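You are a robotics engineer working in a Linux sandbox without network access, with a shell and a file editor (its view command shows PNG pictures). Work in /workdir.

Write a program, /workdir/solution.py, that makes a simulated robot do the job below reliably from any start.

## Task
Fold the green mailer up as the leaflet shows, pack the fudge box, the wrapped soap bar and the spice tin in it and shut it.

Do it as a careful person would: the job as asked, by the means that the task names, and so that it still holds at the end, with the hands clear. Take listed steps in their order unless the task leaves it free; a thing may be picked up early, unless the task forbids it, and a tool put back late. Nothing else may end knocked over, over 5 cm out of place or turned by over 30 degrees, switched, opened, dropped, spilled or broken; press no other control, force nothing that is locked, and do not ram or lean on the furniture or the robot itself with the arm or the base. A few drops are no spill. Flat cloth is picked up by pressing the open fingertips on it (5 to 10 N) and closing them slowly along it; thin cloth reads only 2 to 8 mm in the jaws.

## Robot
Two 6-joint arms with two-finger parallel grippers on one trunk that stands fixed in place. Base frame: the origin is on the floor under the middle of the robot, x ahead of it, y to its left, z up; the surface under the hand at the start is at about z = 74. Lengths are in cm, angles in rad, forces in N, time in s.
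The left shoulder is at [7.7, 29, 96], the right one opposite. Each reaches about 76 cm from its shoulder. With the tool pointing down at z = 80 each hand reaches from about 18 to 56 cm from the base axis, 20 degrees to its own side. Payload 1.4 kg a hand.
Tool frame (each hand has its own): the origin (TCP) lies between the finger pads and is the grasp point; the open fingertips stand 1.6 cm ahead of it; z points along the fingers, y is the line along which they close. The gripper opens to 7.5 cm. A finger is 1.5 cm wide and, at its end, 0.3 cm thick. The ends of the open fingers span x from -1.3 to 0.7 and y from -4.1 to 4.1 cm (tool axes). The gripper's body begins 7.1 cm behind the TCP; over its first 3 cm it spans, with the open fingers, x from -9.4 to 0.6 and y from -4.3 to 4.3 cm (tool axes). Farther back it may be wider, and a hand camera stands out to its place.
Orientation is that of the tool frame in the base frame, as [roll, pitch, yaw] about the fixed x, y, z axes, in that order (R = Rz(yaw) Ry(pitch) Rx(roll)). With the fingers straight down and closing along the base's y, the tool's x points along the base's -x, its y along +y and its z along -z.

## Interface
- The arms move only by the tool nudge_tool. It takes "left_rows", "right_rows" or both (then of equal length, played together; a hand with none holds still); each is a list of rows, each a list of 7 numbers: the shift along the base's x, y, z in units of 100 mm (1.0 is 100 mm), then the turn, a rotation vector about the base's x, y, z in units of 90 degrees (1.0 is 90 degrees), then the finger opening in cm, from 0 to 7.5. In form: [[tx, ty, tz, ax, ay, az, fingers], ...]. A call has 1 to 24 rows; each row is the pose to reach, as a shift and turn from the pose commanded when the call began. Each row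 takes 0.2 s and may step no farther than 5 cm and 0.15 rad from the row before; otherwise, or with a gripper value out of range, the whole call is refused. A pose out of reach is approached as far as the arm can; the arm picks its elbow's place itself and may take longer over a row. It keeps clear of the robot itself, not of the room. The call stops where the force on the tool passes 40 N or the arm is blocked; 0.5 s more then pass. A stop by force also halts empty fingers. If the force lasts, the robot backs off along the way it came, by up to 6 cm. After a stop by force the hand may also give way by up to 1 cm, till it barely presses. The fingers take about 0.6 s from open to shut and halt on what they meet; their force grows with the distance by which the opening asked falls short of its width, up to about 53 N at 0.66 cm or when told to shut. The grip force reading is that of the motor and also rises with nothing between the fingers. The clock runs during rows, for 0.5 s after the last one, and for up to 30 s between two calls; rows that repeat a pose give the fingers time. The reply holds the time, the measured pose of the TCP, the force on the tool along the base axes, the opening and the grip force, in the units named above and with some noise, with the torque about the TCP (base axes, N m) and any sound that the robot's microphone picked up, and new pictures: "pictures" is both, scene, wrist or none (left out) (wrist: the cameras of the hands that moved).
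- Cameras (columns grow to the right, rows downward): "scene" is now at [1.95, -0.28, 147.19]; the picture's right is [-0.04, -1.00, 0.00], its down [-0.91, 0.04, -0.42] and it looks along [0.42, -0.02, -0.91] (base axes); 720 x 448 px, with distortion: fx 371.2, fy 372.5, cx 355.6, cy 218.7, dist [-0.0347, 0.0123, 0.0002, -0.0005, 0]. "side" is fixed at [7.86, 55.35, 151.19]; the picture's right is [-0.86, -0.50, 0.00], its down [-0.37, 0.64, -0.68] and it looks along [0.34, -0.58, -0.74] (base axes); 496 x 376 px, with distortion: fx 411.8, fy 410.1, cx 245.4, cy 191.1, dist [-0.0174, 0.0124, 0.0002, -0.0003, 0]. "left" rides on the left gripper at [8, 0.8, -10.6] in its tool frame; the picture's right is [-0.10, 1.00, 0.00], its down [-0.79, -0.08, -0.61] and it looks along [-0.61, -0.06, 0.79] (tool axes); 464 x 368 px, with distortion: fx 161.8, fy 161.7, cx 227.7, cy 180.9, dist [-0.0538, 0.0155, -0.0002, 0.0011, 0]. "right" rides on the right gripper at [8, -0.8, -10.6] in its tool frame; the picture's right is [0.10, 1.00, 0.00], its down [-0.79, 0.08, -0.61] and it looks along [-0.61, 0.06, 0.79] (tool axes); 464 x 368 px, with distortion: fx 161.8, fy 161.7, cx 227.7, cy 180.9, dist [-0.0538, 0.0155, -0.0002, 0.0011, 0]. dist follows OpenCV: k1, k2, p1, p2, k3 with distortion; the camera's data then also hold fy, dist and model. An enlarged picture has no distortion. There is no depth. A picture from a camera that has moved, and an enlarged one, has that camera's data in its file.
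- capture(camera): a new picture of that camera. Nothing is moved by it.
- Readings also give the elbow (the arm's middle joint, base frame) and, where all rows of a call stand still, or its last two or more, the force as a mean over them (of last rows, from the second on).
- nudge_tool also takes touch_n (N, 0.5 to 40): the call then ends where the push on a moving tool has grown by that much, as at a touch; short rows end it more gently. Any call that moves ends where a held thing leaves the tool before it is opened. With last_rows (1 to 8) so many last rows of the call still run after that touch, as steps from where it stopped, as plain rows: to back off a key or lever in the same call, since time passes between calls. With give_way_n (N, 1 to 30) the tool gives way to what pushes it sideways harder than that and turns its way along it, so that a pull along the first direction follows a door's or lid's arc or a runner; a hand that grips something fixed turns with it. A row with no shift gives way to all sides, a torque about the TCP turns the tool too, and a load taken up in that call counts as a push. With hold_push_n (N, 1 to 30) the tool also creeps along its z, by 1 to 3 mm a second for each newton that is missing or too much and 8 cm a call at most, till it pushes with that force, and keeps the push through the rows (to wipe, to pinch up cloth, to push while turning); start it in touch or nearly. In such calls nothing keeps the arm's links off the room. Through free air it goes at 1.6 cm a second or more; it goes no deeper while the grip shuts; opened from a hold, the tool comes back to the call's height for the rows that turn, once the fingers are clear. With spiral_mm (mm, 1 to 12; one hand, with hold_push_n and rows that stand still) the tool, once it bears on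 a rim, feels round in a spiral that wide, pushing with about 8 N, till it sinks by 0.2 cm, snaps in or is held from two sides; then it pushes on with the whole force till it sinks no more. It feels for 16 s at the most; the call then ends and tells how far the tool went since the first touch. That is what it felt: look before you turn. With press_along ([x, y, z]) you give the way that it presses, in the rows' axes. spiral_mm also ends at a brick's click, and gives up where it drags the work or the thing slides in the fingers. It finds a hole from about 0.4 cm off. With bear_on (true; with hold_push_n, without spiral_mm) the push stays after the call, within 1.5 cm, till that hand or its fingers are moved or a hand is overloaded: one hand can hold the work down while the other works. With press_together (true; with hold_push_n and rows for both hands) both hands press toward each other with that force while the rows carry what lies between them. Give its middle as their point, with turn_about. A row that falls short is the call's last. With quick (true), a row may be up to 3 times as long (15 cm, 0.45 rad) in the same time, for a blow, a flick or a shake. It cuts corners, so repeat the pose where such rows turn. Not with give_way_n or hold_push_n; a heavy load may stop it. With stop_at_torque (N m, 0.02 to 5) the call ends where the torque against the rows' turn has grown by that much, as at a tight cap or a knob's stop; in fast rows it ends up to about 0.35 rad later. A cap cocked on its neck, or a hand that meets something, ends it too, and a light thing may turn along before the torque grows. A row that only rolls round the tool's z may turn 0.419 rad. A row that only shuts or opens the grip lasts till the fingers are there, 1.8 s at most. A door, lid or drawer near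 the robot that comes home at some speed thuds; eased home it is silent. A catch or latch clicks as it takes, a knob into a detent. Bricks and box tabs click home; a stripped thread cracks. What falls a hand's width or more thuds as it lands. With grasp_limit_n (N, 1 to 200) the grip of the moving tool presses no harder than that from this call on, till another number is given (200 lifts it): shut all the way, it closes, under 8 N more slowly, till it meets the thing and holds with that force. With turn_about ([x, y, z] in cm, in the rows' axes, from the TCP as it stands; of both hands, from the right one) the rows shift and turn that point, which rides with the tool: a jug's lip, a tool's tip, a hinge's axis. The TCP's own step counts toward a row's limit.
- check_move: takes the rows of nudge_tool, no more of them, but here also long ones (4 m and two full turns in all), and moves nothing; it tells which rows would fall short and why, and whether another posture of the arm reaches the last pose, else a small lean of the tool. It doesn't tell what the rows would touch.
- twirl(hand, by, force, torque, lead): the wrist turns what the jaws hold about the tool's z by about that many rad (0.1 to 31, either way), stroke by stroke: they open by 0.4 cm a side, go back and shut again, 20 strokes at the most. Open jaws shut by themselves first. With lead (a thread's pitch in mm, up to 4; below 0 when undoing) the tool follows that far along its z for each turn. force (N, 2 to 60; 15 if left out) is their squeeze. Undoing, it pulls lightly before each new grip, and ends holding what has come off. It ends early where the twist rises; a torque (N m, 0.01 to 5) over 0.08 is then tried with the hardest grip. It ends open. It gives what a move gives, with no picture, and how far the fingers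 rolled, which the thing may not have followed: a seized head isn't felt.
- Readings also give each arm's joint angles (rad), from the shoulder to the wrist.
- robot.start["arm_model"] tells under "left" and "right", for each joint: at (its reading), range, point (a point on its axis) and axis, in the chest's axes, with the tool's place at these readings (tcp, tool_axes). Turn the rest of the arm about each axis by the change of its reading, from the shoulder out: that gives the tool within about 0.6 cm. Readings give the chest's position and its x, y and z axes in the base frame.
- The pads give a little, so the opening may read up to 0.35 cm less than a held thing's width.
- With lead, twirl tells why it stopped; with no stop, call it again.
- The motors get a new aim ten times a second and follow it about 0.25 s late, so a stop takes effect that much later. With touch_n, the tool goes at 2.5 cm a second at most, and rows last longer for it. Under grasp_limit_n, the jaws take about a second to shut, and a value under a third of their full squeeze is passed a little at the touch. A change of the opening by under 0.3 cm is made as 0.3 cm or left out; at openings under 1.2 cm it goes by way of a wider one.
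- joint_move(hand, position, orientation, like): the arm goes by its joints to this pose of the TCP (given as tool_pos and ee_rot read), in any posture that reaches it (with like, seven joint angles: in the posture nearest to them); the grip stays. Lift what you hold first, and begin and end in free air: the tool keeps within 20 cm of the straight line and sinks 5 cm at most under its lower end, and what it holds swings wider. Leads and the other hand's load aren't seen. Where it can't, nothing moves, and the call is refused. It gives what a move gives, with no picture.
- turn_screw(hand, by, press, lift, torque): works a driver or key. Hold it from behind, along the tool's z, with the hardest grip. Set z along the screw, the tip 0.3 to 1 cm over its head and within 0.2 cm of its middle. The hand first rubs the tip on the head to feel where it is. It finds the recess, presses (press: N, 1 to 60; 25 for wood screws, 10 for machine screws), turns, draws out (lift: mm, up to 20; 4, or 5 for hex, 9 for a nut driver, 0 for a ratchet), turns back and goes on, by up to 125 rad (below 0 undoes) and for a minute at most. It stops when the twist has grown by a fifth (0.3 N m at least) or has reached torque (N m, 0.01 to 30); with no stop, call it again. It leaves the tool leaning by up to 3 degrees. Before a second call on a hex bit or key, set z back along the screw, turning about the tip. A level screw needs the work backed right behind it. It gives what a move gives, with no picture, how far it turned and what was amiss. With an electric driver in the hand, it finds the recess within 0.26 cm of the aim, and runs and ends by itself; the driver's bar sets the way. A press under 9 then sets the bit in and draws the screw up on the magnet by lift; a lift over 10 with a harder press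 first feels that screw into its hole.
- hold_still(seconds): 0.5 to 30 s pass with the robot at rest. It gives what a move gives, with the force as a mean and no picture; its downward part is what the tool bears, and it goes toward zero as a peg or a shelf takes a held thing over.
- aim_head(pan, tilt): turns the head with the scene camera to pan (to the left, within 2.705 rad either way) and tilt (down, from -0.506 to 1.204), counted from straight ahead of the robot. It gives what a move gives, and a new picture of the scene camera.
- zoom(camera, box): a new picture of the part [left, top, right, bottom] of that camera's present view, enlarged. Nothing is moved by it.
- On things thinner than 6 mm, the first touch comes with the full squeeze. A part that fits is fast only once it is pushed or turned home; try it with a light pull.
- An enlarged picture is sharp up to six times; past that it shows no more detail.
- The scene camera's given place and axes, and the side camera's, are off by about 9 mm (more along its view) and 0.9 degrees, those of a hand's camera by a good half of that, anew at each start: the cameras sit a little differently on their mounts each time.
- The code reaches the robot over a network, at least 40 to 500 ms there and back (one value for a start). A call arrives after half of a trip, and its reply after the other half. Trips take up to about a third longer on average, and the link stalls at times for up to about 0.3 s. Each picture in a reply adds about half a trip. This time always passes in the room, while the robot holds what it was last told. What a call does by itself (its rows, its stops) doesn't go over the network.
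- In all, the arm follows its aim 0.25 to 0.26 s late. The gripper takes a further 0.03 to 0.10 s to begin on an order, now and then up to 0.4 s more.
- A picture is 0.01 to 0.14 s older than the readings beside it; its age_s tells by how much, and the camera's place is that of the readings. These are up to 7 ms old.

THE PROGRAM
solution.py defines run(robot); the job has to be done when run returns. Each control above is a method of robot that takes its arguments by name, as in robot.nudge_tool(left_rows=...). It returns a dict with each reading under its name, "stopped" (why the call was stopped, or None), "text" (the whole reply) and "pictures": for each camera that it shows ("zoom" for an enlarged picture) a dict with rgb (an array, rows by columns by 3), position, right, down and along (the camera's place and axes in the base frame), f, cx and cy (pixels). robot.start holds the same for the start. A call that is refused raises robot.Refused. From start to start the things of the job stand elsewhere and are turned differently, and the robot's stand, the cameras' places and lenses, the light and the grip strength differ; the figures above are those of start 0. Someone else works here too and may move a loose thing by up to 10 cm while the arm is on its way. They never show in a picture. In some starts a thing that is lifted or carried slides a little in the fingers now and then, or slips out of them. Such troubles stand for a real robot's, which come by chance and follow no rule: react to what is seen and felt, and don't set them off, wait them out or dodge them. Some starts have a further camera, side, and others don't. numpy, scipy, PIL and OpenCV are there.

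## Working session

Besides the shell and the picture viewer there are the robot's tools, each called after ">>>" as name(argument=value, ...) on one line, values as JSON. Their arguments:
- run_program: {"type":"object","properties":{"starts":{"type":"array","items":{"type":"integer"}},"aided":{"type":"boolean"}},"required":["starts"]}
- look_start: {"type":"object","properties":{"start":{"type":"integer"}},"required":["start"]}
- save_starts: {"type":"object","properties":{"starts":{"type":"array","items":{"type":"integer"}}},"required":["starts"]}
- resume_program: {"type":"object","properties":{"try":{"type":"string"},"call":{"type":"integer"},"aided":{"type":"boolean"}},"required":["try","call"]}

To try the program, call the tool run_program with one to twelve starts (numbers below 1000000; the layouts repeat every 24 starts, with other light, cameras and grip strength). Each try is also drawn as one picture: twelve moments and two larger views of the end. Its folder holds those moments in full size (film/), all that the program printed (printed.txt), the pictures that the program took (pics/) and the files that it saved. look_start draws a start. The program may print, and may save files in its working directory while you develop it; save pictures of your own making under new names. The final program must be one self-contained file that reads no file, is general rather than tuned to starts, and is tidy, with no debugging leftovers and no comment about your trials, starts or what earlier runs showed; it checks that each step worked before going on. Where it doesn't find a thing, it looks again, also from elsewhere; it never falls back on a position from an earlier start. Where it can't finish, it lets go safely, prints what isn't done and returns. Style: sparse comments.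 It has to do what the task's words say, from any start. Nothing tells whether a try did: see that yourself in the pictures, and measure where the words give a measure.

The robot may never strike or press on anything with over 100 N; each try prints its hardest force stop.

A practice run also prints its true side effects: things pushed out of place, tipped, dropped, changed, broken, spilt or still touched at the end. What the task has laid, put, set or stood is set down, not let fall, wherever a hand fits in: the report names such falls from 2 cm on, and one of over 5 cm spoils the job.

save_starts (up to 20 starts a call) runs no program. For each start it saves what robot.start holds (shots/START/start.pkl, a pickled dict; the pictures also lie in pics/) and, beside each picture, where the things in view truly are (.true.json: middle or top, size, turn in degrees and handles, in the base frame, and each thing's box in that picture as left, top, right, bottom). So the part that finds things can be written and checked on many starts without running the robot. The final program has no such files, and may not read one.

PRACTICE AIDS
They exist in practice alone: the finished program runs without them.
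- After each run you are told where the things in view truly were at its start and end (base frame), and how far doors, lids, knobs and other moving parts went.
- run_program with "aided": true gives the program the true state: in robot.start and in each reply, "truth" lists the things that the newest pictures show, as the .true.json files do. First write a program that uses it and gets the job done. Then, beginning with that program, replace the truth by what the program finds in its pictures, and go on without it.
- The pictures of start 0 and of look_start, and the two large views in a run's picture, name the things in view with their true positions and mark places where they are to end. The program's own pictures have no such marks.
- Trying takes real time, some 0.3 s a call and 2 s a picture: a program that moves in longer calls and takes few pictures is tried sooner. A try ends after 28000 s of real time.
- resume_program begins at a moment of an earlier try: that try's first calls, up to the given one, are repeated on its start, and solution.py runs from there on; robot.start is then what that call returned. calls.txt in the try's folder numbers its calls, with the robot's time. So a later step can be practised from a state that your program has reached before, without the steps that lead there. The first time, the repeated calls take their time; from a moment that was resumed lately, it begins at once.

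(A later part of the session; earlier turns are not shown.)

```bash
cd /workdir; sed -n 1,330p dev/steps1.py
```

```text
FRONT, INWARD, OUTWARD = A(0, -1, 0), A(-1, 0, 0), A(1, 0, 0)
def lean(tilt, az=0):
    """The fingers' direction for a hand that leans out by tilt: az 0 to its own side, 90 toward the robot."""
    t, a = rad(tilt), rad(az)
    return -A(np.sin(t) * np.cos(a), -np.sin(t) * np.sin(a), np.cos(t))
def slant(out, front):
    return -A(np.tan(rad(out)), -np.tan(rad(front)), 1)
def pad(m, h, u, z, tilt, push=0, press=0, grip=7.5, **k):
    return m.goal(h, A(u, 0, z), lean(tilt), FRONT, grip, A(-push, 0, -press), at=A(0, -grip / 2, 1.6), **k)
def wall_grip(m, h, depth, grip, slope=45, beta=10, **k):
    w = A(np.cos(rad(slope)), 0, np.sin(rad(slope)))
    return m.goal(h, A(16.5, 0, 0.3) + w * (6 - depth), -w * np.cos(rad(beta)) + A(0, 1, 0) * np.sin(rad(beta)), FRONT, grip, **k)
def pitched(m, deg, lift):
    pivot = A(0, 5.65 if deg > 0 else -5.65, 0); R = rot([1, 0, 0], -rad(deg))
    return Mailer(m.origin + m.R @ (pivot - R @ pivot + A(0, 0, lift)), m.R @ R, m.fold)
def park(b):
    b.move(speed=4, **{h: [Goal(A(27, -SIDE[h] * 40, 98), DOWN, 0, by_joints=True)] for h in HANDS})
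def seq(*gs): return {h: [g(h) for g in gs] for h in HANDS}
def drag(b, m, to):
    def at(m, z, press=0, pull=None, **k):
        def goal(h):
            g = m.goal(h, A(10, 0, z), A(0, 0, -1), FRONT, 0, A(0, 0, -press), **k)
            if pull: g.force[:2] = pull[h][:2]
            return g
        return goal
    b.move(speed=4, **seq(at(m, 6, by_joints=True)))
    b.move(speed=1.5, rest=1, **seq(at(m, 0.3), at(m, 0.3, 5)))
    n = 5
    for s in list(np.arange(1, n + 1) / n) + [1.1]:
        k = Mailer.at(*(m.origin + (to.origin - m.origin) * s)[:2], m.turn + (to.turn - m.turn) * s)
        b.move(speed=1.5, **seq(at(k, 0.3, 5, {h: b.arm[h].exerted for h in HANDS})))
    b.move(speed=1.5, **seq(at(k, 0.3), at(k, 5)))
def squeeze(b, m):
    Y = rot([0, 0, 1], rad(9))
    def at(h, u, z, force=(0, 0, 0), tilt=15, **k):
        return m.goal(h, A(u, 0, z), Y @ slant(tilt, -9), Y @ FRONT, 7.5, force, at=A(0, -3.75, 1.6), **k)
    def tip(h): return A(SIDE[h], 1, 1) * (m.R.T @ (b.arm[h].p + b.arm[h].R @ A(0, -3.75 * SIDE[h], 1.6) - m.origin))
    b.move(speed=3, **seq(lambda h: at(h, 24.1, 4, by_joints=True)))
    b.move(speed=1, rest=1, **seq(lambda h: at(h, 24.1, 0), lambda h: at(h, 24.1, 0, (0, 0, -6))))
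    z0 = {h: tip(h)[2] for h in HANDS}; assert max(z0.values()) < 1
    b.move(speed=1, **seq(*[lambda h, u=u, f=f, d=d: at(h, u, z0[h], (-f, 0, -d)) for u, f, d in ((24.1, 0, 1), (22.5, 2, 1.5), (22.5, 6, 2), (22.5, 11, 4))]))
    u0 = {h: tip(h)[0] for h in HANDS}
    print("squeeze", z0, u0)
    def arc(h, deg, push):
        a = rad(deg); along, normal = A(np.cos(a), 0, np.sin(a)), A(-np.sin(a), 0, np.cos(a))
        return at(h, u0[h] - 6.4 * (1 - along[0]), z0[h] + 6.4 * along[2], normal * min(1.2, deg / 10) * (push > 0) - along * push, min(15, 85 - deg))
    b.move(speed=1.5, **seq(*[lambda h, d=d, f=f: arc(h, d, f) for d, f in ((8, 11), (18, 11), (30, 10), (42, 9), (55, 8), (70, 7), (85, 6))]))
    print("lifted", tips(b, m)); b.robot.state()
    b.move(speed=1.5, **seq(lambda h: arc(h, 85, 0), lambda h: pad(m, h, 17.5, 8, 5), lambda h: pad(m, h, 23, 7, 20)))
    print("released", tips(b, m)); b.robot.state()
def take_walls(b, m):
    b.move(speed=2, **seq(lambda h: wall_grip(m, h, -1, 7.5, 50, -12), lambda h: wall_grip(m, h, 4.2, 7.5, 58, -12)))
    b.move(speed=0.7, **seq(lambda h: wall_grip(m, h, 4.2, 7.5, 58, -12), lambda h: wall_grip(m, h, 4.2, 4, 58, -12), lambda h: wall_grip(m, h, 4.2, 0, 58, -12)), rest=2)
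    print("gripped", tips(b, m)); b.robot.state()
def brake(b, edge, y=0):
    def hold(x, pitch, lift, slope, beta, grip=0):
        return lambda h: wall_grip(pitched(Mailer.at(x, y), pitch, lift), h, 4.2, grip, slope, beta)
    x0, x1 = max(31, edge + 13), max(37.5, edge + 16)
    b.move(speed=1.5, **seq(*[hold(np.interp(p, [0, 58], [x0, x1]), -p, np.interp(p, [0, 25, 58], [0.3, -1.3, -1.0]), 50, -12) for p in (0, 12, 25, 42, 58)]))
    print(tips(b, pitched(Mailer.at(x1, y), -58, -1))); see(b, "nose", side=False)
    x2 = max(30, edge + 8)
    b.move(speed=1.5, **seq(hold((x1 + x2) / 2, -30, 1, 50, -12), hold(x2, 0, 0, 55, -12)))
    b.fingers(left=1.5, right=1.5, rest=2)
    b.move(speed=1.5, **seq(hold(x2, 0, 0, 55, 12, 1.5)))
    b.fingers(left=0, right=0, rest=2); b.robot.state()
    b.move(speed=1.5, **seq(*[hold(x2 - p / 25, p, np.interp(p, [0, 25], [0, -0.8]), 65, 12) for p in (0, 15, 33, 52)]))
    print(tips(b, pitched(Mailer.at(x2 - 2, y), 52, -0.8))); b.robot.state()
    x3 = max(32.5, edge + 15)
    b.move(speed=1.5, **seq(hold(x2, 25, 1, 60, 12), hold(x3, 0, 0.3, 42, 12)))
    b.fingers(left=2.5, right=2.5, rest=2)
    m = Mailer.at(x3, y)
    b.move(speed=2, **seq(lambda h: wall_grip(m, h, 2, 3.5, 42, 12), lambda h: wall_grip(m, h, -4, 4, 45, 12)))
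def holder(m, h, u, v, z=0.3, press=0, tilt=(8, 0), x=FRONT, **k):
    return m.goal(h, A(u, v, z), slant(*tilt), x, 0, A(0, 0, -press), **k)
def hold_down(b, m, h, u, v, press=22, **k):
    b.move(speed=3, **{h: [holder(m, h, u + 12, v - 3, 14, by_joints=True, **k), holder(m, h, u, v - 1, 11, **k), holder(m, h, u, v, 2, **k)]})
    b.move(speed=1, **{h: [holder(m, h, u, v, 0.3, 0, **k), holder(m, h, u, v, 0.3, press, **k)]})
    b.hold = holder(m, h, u, v, 0.3, press, **k)
def let_up(b, h, z=12):
    g = b.hold
    b.move(speed=2, **{h: [Goal(g.p, g.R), Goal(g.p - g.R[:, 2] * z, g.R)]})
def raised(g, dz, **k): return Goal(g.p + A(0, 0, dz), g.R, g.grip, **k)
def backed(g, d, **k): return Goal(g.p - g.R[:, 2] * d, g.R, g.grip, **k)
def aside(b, m, h):
    b.move(speed=3, **{h: [m.goal(h, A(20, 0, 14), lean(30), FRONT, 0, by_joints=True)]})
def stroke(m, h, tip, z, x, grip, normal, force, extra=(0, 0, 0), **k):
    g = m.goal(h, tip, z, x, grip, extra, **k)
    g.normal, g.need = m.R @ (normal * A(SIDE[h], 1, 1)), force
    return g
def sweep(b, m, h, path, legs, speed=1.2):
    gain = 1
    for leg in legs:
        goals, holds = [path(d) for d in leg], []
        for g in goals:
            g.force = g.force + g.normal * g.need * gain
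            holds.append(Goal(b.hold.p, b.hold.R, 0, b.hold.force - g.force * A(0.6, 0.6, 0)))
        b.move(speed=speed, **{h: goals, OTHER[h]: holds})
        if g.need: gain = np.clip(b.arm[h].exerted @ g.normal / g.need, 0.8, 1.8)
        print(leg, f"gain {gain:.1f}", tips(b, m)); b.robot.state()
def slack(g): return Goal(g.p, g.R, g.grip)
def front_sweep(m, h, deg, gap=0, **k):
    a = rad(deg); along, normal = A(0, -np.cos(a), np.sin(a)), A(0, np.sin(a), np.cos(a))
    hinge = A(5, -5.65, 0.15); tilt = np.interp(deg, [60, 150], [18, 8]); below = min(1.6, 6.3 * np.sin(rad(m.fold["front"])))
    tip = hinge + along * 6.3 + below * A(0, np.tan(rad(tilt)), -1) if deg < 72 else hinge + along * 4.65 - normal * 0.2
    grip = np.interp(deg, [50, 100], [7.5, 4])
    return stroke(m, h, tip - A(0, gap, 0), slant(np.interp(deg, [20, 110], [14, 27]), tilt), OUTWARD, grip, normal,
                  np.interp(deg - m.fold["front"], [0, 15, 60, 80], [0, 4.2, 4.5, 5.5]), -along * np.interp(deg, [30, 60], [6, 0]), at=A(0, grip / 2, 1.6), **k)
def back_sweep(m, h, deg, r=13, u=None, gap=0, **k):
    a = rad(deg); along, normal = A(0, np.cos(a), np.sin(a)), A(0, -np.sin(a), np.cos(a))
    off = np.interp(deg, [20, 70, 110], [2.6, 1.2, 0.6]) + gap; tilt = np.interp(deg, [20, 70, 120, 160], [58, 55, 40, 25])
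    az = np.interp(deg, [20, 60, 110, 150], [5, -10, -10, 0]); u = u or np.interp(deg, [20, 70, 120], [10.5, 7, 3])
    tip = A(u, 5.65, 0.15) + along * r - normal * off; tip[2] = max(tip[2], 1.5)
    return stroke(m, h, tip, lean(tilt, az), FRONT, 0, normal, 27 / r, **k)
def fold_front(b, m):
    hold_down(b, m, "left", 4, 1.2, 28, tilt=(18, 0))
    m = see(b, "held", side=False); d0 = m.fold["front"]
    g = slack(front_sweep(m, "right", d0, 1.8))
    b.move(speed=3, right=[raised(g, 9, by_joints=True), g])
    sweep(b, m, "right", lambda d: front_sweep(m, "right", d), ((d0, 27, 38), (50, 62), (72, 85), (100, 115), (130, 142)), 1)
    see(b, "front flat")
    g = slack(front_sweep(m, "right", 73, 1.5))
    b.move(speed=2, right=[slack(front_sweep(m, "right", d)) for d in (120, 90, 73)] + [g, raised(g, 8)])
    aside(b, m, "right"); let_up(b, "left")
def raise_back(b, m):
    hold_down(b, m, "left", 5.5, -2.5, 22, tilt=(5, 3), x=OUTWARD)
    m = see(b, "held", side=False); d0 = m.fold["back"]
    g = slack(back_sweep(m, "right", d0, u=16.5, gap=0.3))
    b.move(speed=3, right=[raised(g, 12, by_joints=True), g])
    def path(d): return back_sweep(m, "right", d, u=np.interp(d, [20, 60], [9, 6.5]))
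    b.move(speed=1.5, right=[slack(path(d0))])
    sweep(b, m, "right", path, ((35, 50), (65, 80), (92, 102)))
    g = slack(back_sweep(m, "right", 48, u=18))
    b.move(speed=2.5, right=[slack(path(d)) for d in (85, 65, 48)] + [g, raised(g, 5)])
    aside(b, m, "right"); let_up(b, "left")
def fold_back(b, m):
    hold_down(b, m, "left", 15.6, -1, 22, tilt=(32, 0))
    m = see(b, "held", side=False); d0 = m.fold["back"]
    g = slack(back_sweep(m, "right", d0 + 5, 11, u=17, gap=1))
    b.move(speed=3, right=[raised(g, 5, by_joints=True), g])
    def path(d): return back_sweep(m, "right", d, np.interp(d, [60, 80, 110, 150], [11, 13, 13, 9.5]))
    sweep(b, m, "right", path, ((d0 + 5, 75, 90), (105, 120), (135, 147)))
    see(b, "back flat")
    g = slack(back_sweep(m, "right", 72, 11, u=17))
    b.move(speed=2.5, right=[slack(path(d)) for d in (135, 115, 95, 72)] + [g])
    aside(b, m, "right"); let_up(b, "left")
def shove(b, m, to):
    hold_down(b, m, "left", 0, 0, 6)
    for s in (0.35, 0.7, 1, 1):
        b.hold = g = holder(Mailer(m.origin + (to - m.origin) * s, m.R), "left", 0, 0, press=6); g.force[:2] = b.arm["left"].exerted[:2]
        b.move(speed=1.5, left=[g])
    let_up(b, "left")
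def ear_sweep(m, h, wall, deg, d=3.8, gap=0, give=1, **k):
    s = 1 if wall == "back" else -1
    w = rad(m.fold[wall] + np.interp(deg, [0, 20, 60, 100, 140], [0, 10, 8, 0, -8]) * give); e = rad(deg)
    up, inner = A(0, s * np.cos(w), np.sin(w)), A(0, -s * np.sin(w), np.cos(w))
    along, normal = OUTWARD * np.cos(e) + inner * np.sin(e), inner * np.cos(e) - OUTWARD * np.sin(e)
    tip = A(9.5, s * 5.65, 0.15) + up * 2.2 + along * d - normal * (0.6 + gap)
    if wall == "back":
        z, x = slant(np.interp(deg, [0, 90], [42, 33]), np.interp(deg, [-30, 10, 90], [-15, 0, 36])), FRONT
    else:
        a = rad(np.clip(deg, 30, 90))
        z, x = slant(np.interp(deg, [-30, 0, 90], [5, 10, 25]), np.interp(deg, [0, 90], [10, 12])), A(-np.cos(a), -np.sin(a), 0)
    return stroke(m, h, tip, z, x, 0, normal, 2, **k)
def fold_ear(b, m, h, wall):
    g = slack(ear_sweep(m, h, wall, 0, gap=1.5))
    b.move(speed=3, **{h: [backed(g, 8, by_joints=True), g]})
    sweep(b, m, h, lambda d: ear_sweep(m, h, wall, d), ((0, 20, 45), (70, 90), (115, 135, 146)))
    see(b, "ear flat", 18)
    gs = [slack(ear_sweep(m, h, wall, d, give=0)) for d in (120, 95, 70)]
    b.move(speed=2, **{h: gs + [backed(gs[-1], 8)]})
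INBOX = NEAR = dict(tilt=(18, 4), x=OUTWARD)
def shove(b, m, to, u=5, **k):
    hold_down(b, m, "left", u, -0.5, 6, **k)
    for s in (0.35, 0.7, 1, 1):
        b.hold = g = holder(Mailer(m.origin + (to - m.origin) * s, m.R), "left", u, -0.5, press=6, **k); g.force[:2] = b.arm["left"].exerted[:2]
        b.move(speed=1.5, left=[g])
def uz(deg): return A(np.cos(rad(deg)), 0, np.sin(rad(deg)))
def tilted(out, front):
    R = rot([0, 1, 0], rad(out)) @ rot([1, 0, 0], rad(front))
    return R @ A(0, 0, -1), R @ FRONT
def lift_side(b, m, h):
    def at(deg, slope, d, grip, need=0):
        tip = A(9.8, 0, 0.15) + uz(deg) * 6.77 + uz(slope) * d
        return m.goal(h, tip, *tilted(90 - slope, 25), grip, uz(deg + 90) * need)
    g = at(0, 44, 8, 5)
    b.move(speed=3, **{h: [raised(g, 5, by_joints=True), g]})
    b.move(speed=1.5, rest=3, **{h: [at(0, 46, 5, 4.5), at(0, 48, 2.8, 1.5), at(0, 48, 2.8, 0)]}); print(tips(b, m)); b.robot.state()
    b.move(speed=1.5, **{h: [at(d, s, 2.8, 0, 2) for d, s in ((10, 50), (30, 60), (50, 70), (70, 82), (92, 92))]}); print(tips(b, m)); b.robot.state()
    b.move(speed=2, **{h: [at(70, 82, 2.8, 0), at(50, 75, 2.8, 0), at(50, 75, 2.8, 4), at(50, 75, 8, 4.5)]}); print(tips(b, m)); b.robot.state()
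def fold_side(b, m, h):
    def at(u, z, out, grip, fu=0, fz=0):
        return m.goal(h, A(u, -0.6, z), *tilted(out, 27), grip, A(fu, 0, fz), at=A(0, -grip / 2, 1.6))
    b.move(speed=3, **{h: [at(23, 9, 40, 4.5), at(20.5, 3.5, 55, 4.5)]})
    for leg in ([(13.2, 3.4, 55, 4.5, -1.5, 0)], [(11.5, 4.4, 42, 4.5, -2, -1)], [(10.1, 4.6, 28, 4.5, -2, -2)], [(10.1, 4, 10, 4.5, -1, -4)], [(10.1, 3, 3, 3.8, 0, -4)], [(10.1, 2.2, 0, 2.5, 0, -3)], [(10.1, 2.2, 0, 0.5, 0, -2)] * 3):
        b.move(speed=1, **{h: [at(*p) for p in leg]}); print(tips(b, m)); b.robot.state()
    see(b, "pinched", 18); checkpoint(b, "pinched")
    b.move(speed=1, **{h: [at(10.8, 2.2, 0, 2.5), at(10.8, 10, 0, 2.5)]})

def fold_front(b, m):
    hold_down(b, m, "left", 4, 1.2, 28, tilt=(18, 0))
    m = see(b, "held", side=False); d0 = m.fold["front"]
    g = slack(front_sweep(m, "right", d0, 1.8))
    b.move(speed=3, right=[raised(g, 9, by_joints=True), g])
    sweep(b, m, "right", lambda d: front_sweep(m, "right", d), ((d0, 27, 38), (50, 62), (72, 85), (100, 115), (130, 142)), 1)
    def press(d, f):
        g = front_sweep(m, "right", d); g.force = m.R @ A(0, 0.1 * f, -f); return g
    b.move(right=[press(142, 10)]); let_up(b, "left")
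    b.move(speed=1, rest=5, right=[press(150, 20), press(158, 27)]); print(tips(b, m)); b.robot.state()
    g = slack(front_sweep(m, "right", 80, 1.5))
    b.move(speed=2, right=[press(145, 8)] + [slack(front_sweep(m, "right", d)) for d in (120, 100, 80)] + [g, raised(g, 8)])
    aside(b, m, "right")
def back_press(m, d, r, f):
    a = rad(d); return holder(m, "right", 3, 5.65 + r * np.cos(a), 0.5 + r * np.sin(a), f, tilt=(15, -3))
def fold_back(b, m):
    hold_down(b, m, "left", 15.6, -1, 22, tilt=(32, 0))
    m = see(b, "held", side=False); d0 = m.fold["back"]
    g = slack(back_sweep(m, "right", d0 + 5, 11, u=17, gap=1))
    b.move(speed=3, right=[raised(g, 5, by_joints=True), g])
    def path(d): return back_sweep(m, "right", d, np.interp(d, [60, 80, 110, 135], [11, 13, 13, 9.5]))
    sweep(b, m, "right", path, ((d0 + 5, 75, 90), (105, 120, 135)))
    b.move(speed=1, rest=1, right=[back_press(m, 138, 7, 2), back_press(m, 139, 4.6, 3)]); print(tips(b, m)); b.robot.state()
    b.move(speed=1, rest=6, right=[back_press(m, 145, 5, 18), back_press(m, 150, 5, 24)]); print(tips(b, m)); b.robot.state()
    see(b, "back flat")
    g = slack(back_sweep(m, "right", 80, 11, u=17))
    b.move(speed=2, right=[back_press(m, 140, 4.8, 4), back_press(m, 132, 8, 0)] + [slack(path(d)) for d in (115, 95, 80)] + [g])
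    aside(b, m, "right"); let_up(b, "left")
def fold_ear(b, m, h, wall):
    e0 = m.fold[f"{h} {wall} ear"]
    g = slack(ear_sweep(m, h, wall, e0, gap=1.5))
    b.move(speed=3, **{h: [backed(g, 8, by_joints=True), g]})
    sweep(b, m, h, lambda d: ear_sweep(m, h, wall, d), ((e0, 20, 45), (70, 90, 115, 135)))
    gs = [slack(ear_sweep(m, h, wall, d, give=0)) for d in (115, 90, 65)]
    b.move(speed=2, **{h: gs + [backed(gs[-1], 8)]})
def nudge_walls(b, m, h):
    def front(v, z=4.5, f=0): return m.goal(h, A(6, v, z), slant(20, 10), FRONT, 0, A(0, f, 0))
    b.move(speed=3, **{h: [front(-10, 11), front(-10)]})
    b.move(speed=1.5, **{h: [front(-5.3, f=2)]}); print(tips(b, m)); b.robot.state()
    b.move(speed=2.5, **{h: [front(-8), front(-8, 11)]})
    g = slack(back_sweep(m, h, 62, 10, u=18))
    b.move(speed=3, **{h: [raised(g, 2, by_joints=True), slack(back_sweep(m, h, 62, 10, u=8))]})
    b.move(speed=1.5, **{h: [back_sweep(m, h, d, 11, u=8) for d in (75, 93)]}); print(tips(b, m)); b.robot.state()
    b.move(speed=2.5, **{h: [slack(back_sweep(m, h, 72, 11, u=8)), slack(back_sweep(m, h, 72, 11, u=19))]})
def wing_hook(m, h, deg, u=10, r=12, f=0, grip=7.5, **k):
    a = rad(deg); along, normal = A(0, np.cos(a), np.sin(a)), A(0, -np.sin(a), np.cos(a))
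    return m.goal(h, A(u, 5.65, 0.15) + along * r - normal * 0.3, lean(58, 8), A(0.5, -0.6, 1), grip, normal * f, at=A(0, grip / 2, 1.6), **k)
def nudge_walls(b, m, h):
    def front(v, z=4.5, f=0): return m.goal(h, A(6, v, z), slant(20, 10), FRONT, 0, A(0, f, 0))
    b.move(speed=3, **{h: [front(-10, 11), front(-10)]})
    b.move(speed=1.5, **{h: [front(-5.3, f=2)]}); print(tips(b, m)); b.robot.state()
    b.move(speed=2.5, **{h: [front(-8), front(-8, 11)]})
    aside(b, m, h)
    d0 = m.fold["back"] - 14
    b.move(speed=3, **{h: [wing_hook(m, h, d0, 18, by_joints=True), wing_hook(m, h, d0)]})
    b.move(speed=1.5, **{h: [wing_hook(m, h, d, f=1) for d in (80, 95)]}); print(tips(b, m)); b.robot.state()
    b.move(speed=2.5, **{h: [wing_hook(m, h, 74), wing_hook(m, h, 74, 19)]})
    aside(b, m, h)
def ear_sweep(m, h, wall, deg, gap=0, give=1, **k):
    d = np.interp(deg, [0, 40, 100, 150], [3.4, 2.8, 2.8, 3.5])
    s = 1 if wall == "back" else -1
    w = rad(m.fold[wall] + np.interp(deg, [0, 20, 60, 100, 140, 175], [0, 3, 3, 0, -6, -14]) * give); e = rad(deg)
    up, inner = A(0, s * np.cos(w), np.sin(w)), A(0, -s * np.sin(w), np.cos(w))
    along, normal = OUTWARD * np.cos(e) + inner * np.sin(e), inner * np.cos(e) - OUTWARD * np.sin(e)
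    tip = A(9.5, s * 5.65, 0.15) + up * np.interp(deg, [90, 150], [2.2, 1.5]) + along * d - normal * (0.6 + gap)
    if wall == "back":
        z, x = slant(np.interp(deg, [0, 90, 170], [42, 33, 36]), np.interp(deg, [-30, 10, 90, 170], [-15, 0, 36, 32])), FRONT
    else:
        a = rad(np.clip(deg, 30, 90))
        z, x = slant(np.interp(deg, [-30, 0, 90], [5, 10, 25]), np.interp(deg, [0, 90, 170], [10, 12, 5])), A(-np.cos(a), -np.sin(a), 0)
    return stroke(m, h, tip, z, x, 0, normal, np.interp(deg, [60, 130, 175], [1.3, 2, 3]), **k)
def fold_ear(b, m, h, wall):
    e0 = m.fold[f"{h} {wall} ear"]
    g = slack(ear_sweep(m, h, wall, e0, gap=1.5))
    b.move(speed=3, **{h: [backed(g, 8, by_joints=True), g]})
    sweep(b, m, h, lambda d: ear_sweep(m, h, wall, d), ((e0, 20, 45), (70, 90, 115, 135), (155, 170), (182, 182)))
    see(b, "ear flat", 18)
    gs = [slack(ear_sweep(m, h, wall, d, give=0)) for d in (150, 125, 100, 78)]
    b.move(speed=2, **{h: gs + [backed(gs[-1], 8)]})
def fold_ear(b, m, h, wall):
    e0 = m.fold[f"{h} {wall} ear"]
    g = slack(ear_sweep(m, h, wall, e0, gap=1.5))
    b.move(speed=3, **{h: [backed(g, 8, by_joints=True), g]})
    sweep(b, m, h, lambda d: ear_sweep(m, h, wall, d), ((e0, 20, 45, 70), (90, 115, 135), (150, 162)))
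    gs = [slack(ear_sweep(m, h, wall, d, give=0)) for d in (150, 125, 100, 78)]
    b.move(speed=2, **{h: gs + [backed(gs[-1], 8)]})
def fold_side(b, m, h):
    def at(u, z, out, grip, fu=0, fz=0):
        return m.goal(h, A(u, -0.6, z), *tilted(out, 27), grip, A(fu, 0, fz), at=A(0, -grip / 2, 1.6))
    b.move(speed=3, **{h: [at(23, 9, 40, 4.5), at(20.5, 3.5, 55, 4.5)]})
    for leg in ([(13.6, 3.4, 55, 4.5, -1.5, 0)], [(12, 4.2, 42, 4.5, -1.5, -1)], [(10.6, 4.4, 28, 4.5, -1.5, -2)], [(10.3, 3.8, 10, 4.5, -1, -4)], [(10.1, 3, 3, 3.8, 0, -4)], [(10.1, 2.2, 0, 2.5, 0, -3)], [(10.1, 2.2, 0, 1.3, 0, -2)] * 3):
        b.move(speed=1, **{h: [at(*p) for p in leg]}); print(tips(b, m)); b.robot.state()
    checkpoint(b, "pinched")
    for grip, fz in ((0.9, -8), (0, -2), (0, -14), (0, -24)):
        g = at(9.95, 2.2, 0, 0.9, 0, fz); g.grip = grip
        b.move(speed=1, rest=4, **{h: [g]}); print(grip, tips(b, m), b.reply[h + "_gripper_force"]); b.robot.state()
    see(b, "pinched", 18)
    b.move(speed=1, **{h: [at(10.1, 2.2, 0, 1), at(10.8, 2.2, 0, 2.5), at(10.8, 10, 0, 2.5)]})
def fold_side(b, m, h):
    def at(u, z, out, grip, fu=0, fz=0, by=-1):
        return m.goal(h, A(u, 0.3, z), *tilted(out, 27), grip, A(fu, 0, fz), at=A(0, by * grip / 2, 1.6))
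    def tips2():
        a = b.arm[h]; return [np.round((A(SIDE[h], 1, 1) * (m.R.T @ (a.p + a.R @ A(0, k * SIDE[h] * a.width / 2, 1.6) - m.origin)))[::2], 1) for k in (1, -1)], np.round(m.R.T @ a.exerted), round(a.width, 1)
    b.move(speed=3, **{h: [at(23, 9, 40, 3.4), at(20.5, 4.5, 50, 3.4)]})
    for leg in ([(10.2, 7.0, 48, 3.4, -2, 0, 1)], [(9.6, 7.0, 45, 3.4, -7, -6, 1)], [(9.3, 6.9, 45, 3.4, -9, -11, 1)], [(9.3, 6.8, 45, 3.4, -8, -16, 1)], [(9.2, 6.4, 45, 3.4, -6, -17, 1)] * 3, [(9, 6.3, 45, 3.4, -5, -15, 1)], [(8.2, 6.1, 42, 3.2, -3, -10, 1)],
                [(10.1, 3.6, 28, 3, -1.5, -7)], [(10.1, 3, 10, 2.6, -1, -5)], [(10.1, 2.2, 0, 2.2, 0, -3)], [(10.1, 2.2, 0, 1.3, 0, -2)] * 3, [(10.1, 2.2, 0, 0.6, 0, -2)] * 3):
        b.move(speed=0.5, **{h: [at(*p) for p in leg]}); print(*tips2(), sorted(short(n) for n in b.robot.fresh if n in ("front", "back"))); b.robot.state()
    see(b, "pinched", 18); checkpoint(b, "pinched")
    b.move(speed=1, **{h: [at(10.1, 2.2, 0, 1), at(10.8, 2.2, 0, 2.5), at(10.8, 10, 0, 2.5)]})
PALM = A(0.6, 0, -7.1)
def seat(b, m, h):
    def at(v, z, tilt, grip, fz=0): return m.goal(h, A(9.55, v, z), *tilted(0, tilt), grip, A(0, 0, fz))
    def show():
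        a = b.arm[h]; print("palm", np.round(m.R.T @ (a.p + a.R @ PALM - m.origin), 1), tips(b, m), b.reply[h + "_gripper_force"]); b.robot.state()
    b.fingers(**{h: 1.5})
    b.move(speed=1, **{h: [at(1.5, 2.5, 38, 1.5), at(3.2, 2.5, 49, 1.5)]}); show()
    b.arm[h].contact = PALM
    b.fingers(**{h: 1.2}); show()
    for fz, grip in ((-6, 1.2), (-13, 1.2), (-20, 1.2), (-20, 0.6), (-20, 1.2)):
        b.move(speed=1, rest=4, **{h: [at(3.2, 1.4, 49, grip, fz)]}); show()
    see(b, "seated", 18)
    b.move(speed=1, **{h: [at(3.2, 1.6, 49, 1.2)]}); b.arm[h].contact = TIP
    b.fingers(**{h: 2.5})
    b.move(speed=1.5, **{h: [at(0, 4, 35, 2.5), at(-2, 10, 30, 2.5)]})
def roll_side(b, m, h):
    def at(u, z, out, grip, fu=0, fz=0):
        return m.goal(h, A(u, 0.3, z), *tilted(out, 27), grip, A(fu, 0, fz), at=A(0, -grip / 2, 1.6))
    b.move(speed=3, **{h: [at(23, 9, 40, 4.5), at(20.5, 4, 55, 4.5)]})
    for leg in ([(13.6, 4, 55, 4.5, -1.5, 0)], [(12, 4.6, 42, 4.5, -1.5, -1)], [(10.6, 4.6, 28, 4.5, -1.5, -2)], [(10.3, 3.8, 10, 4.5, -1, -4)], [(10.1, 3, 3, 3.8, 0, -4)], [(10.1, 2.4, 0, 2.5, 0, -3)], [(10.1, 2.4, 0, 1.3, 0, -2)] * 3):
        b.move(speed=1, **{h: [at(*p) for p in leg]}); print(tips(b, m, [h])); b.robot.state()
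    checkpoint(b, "pinched")
```

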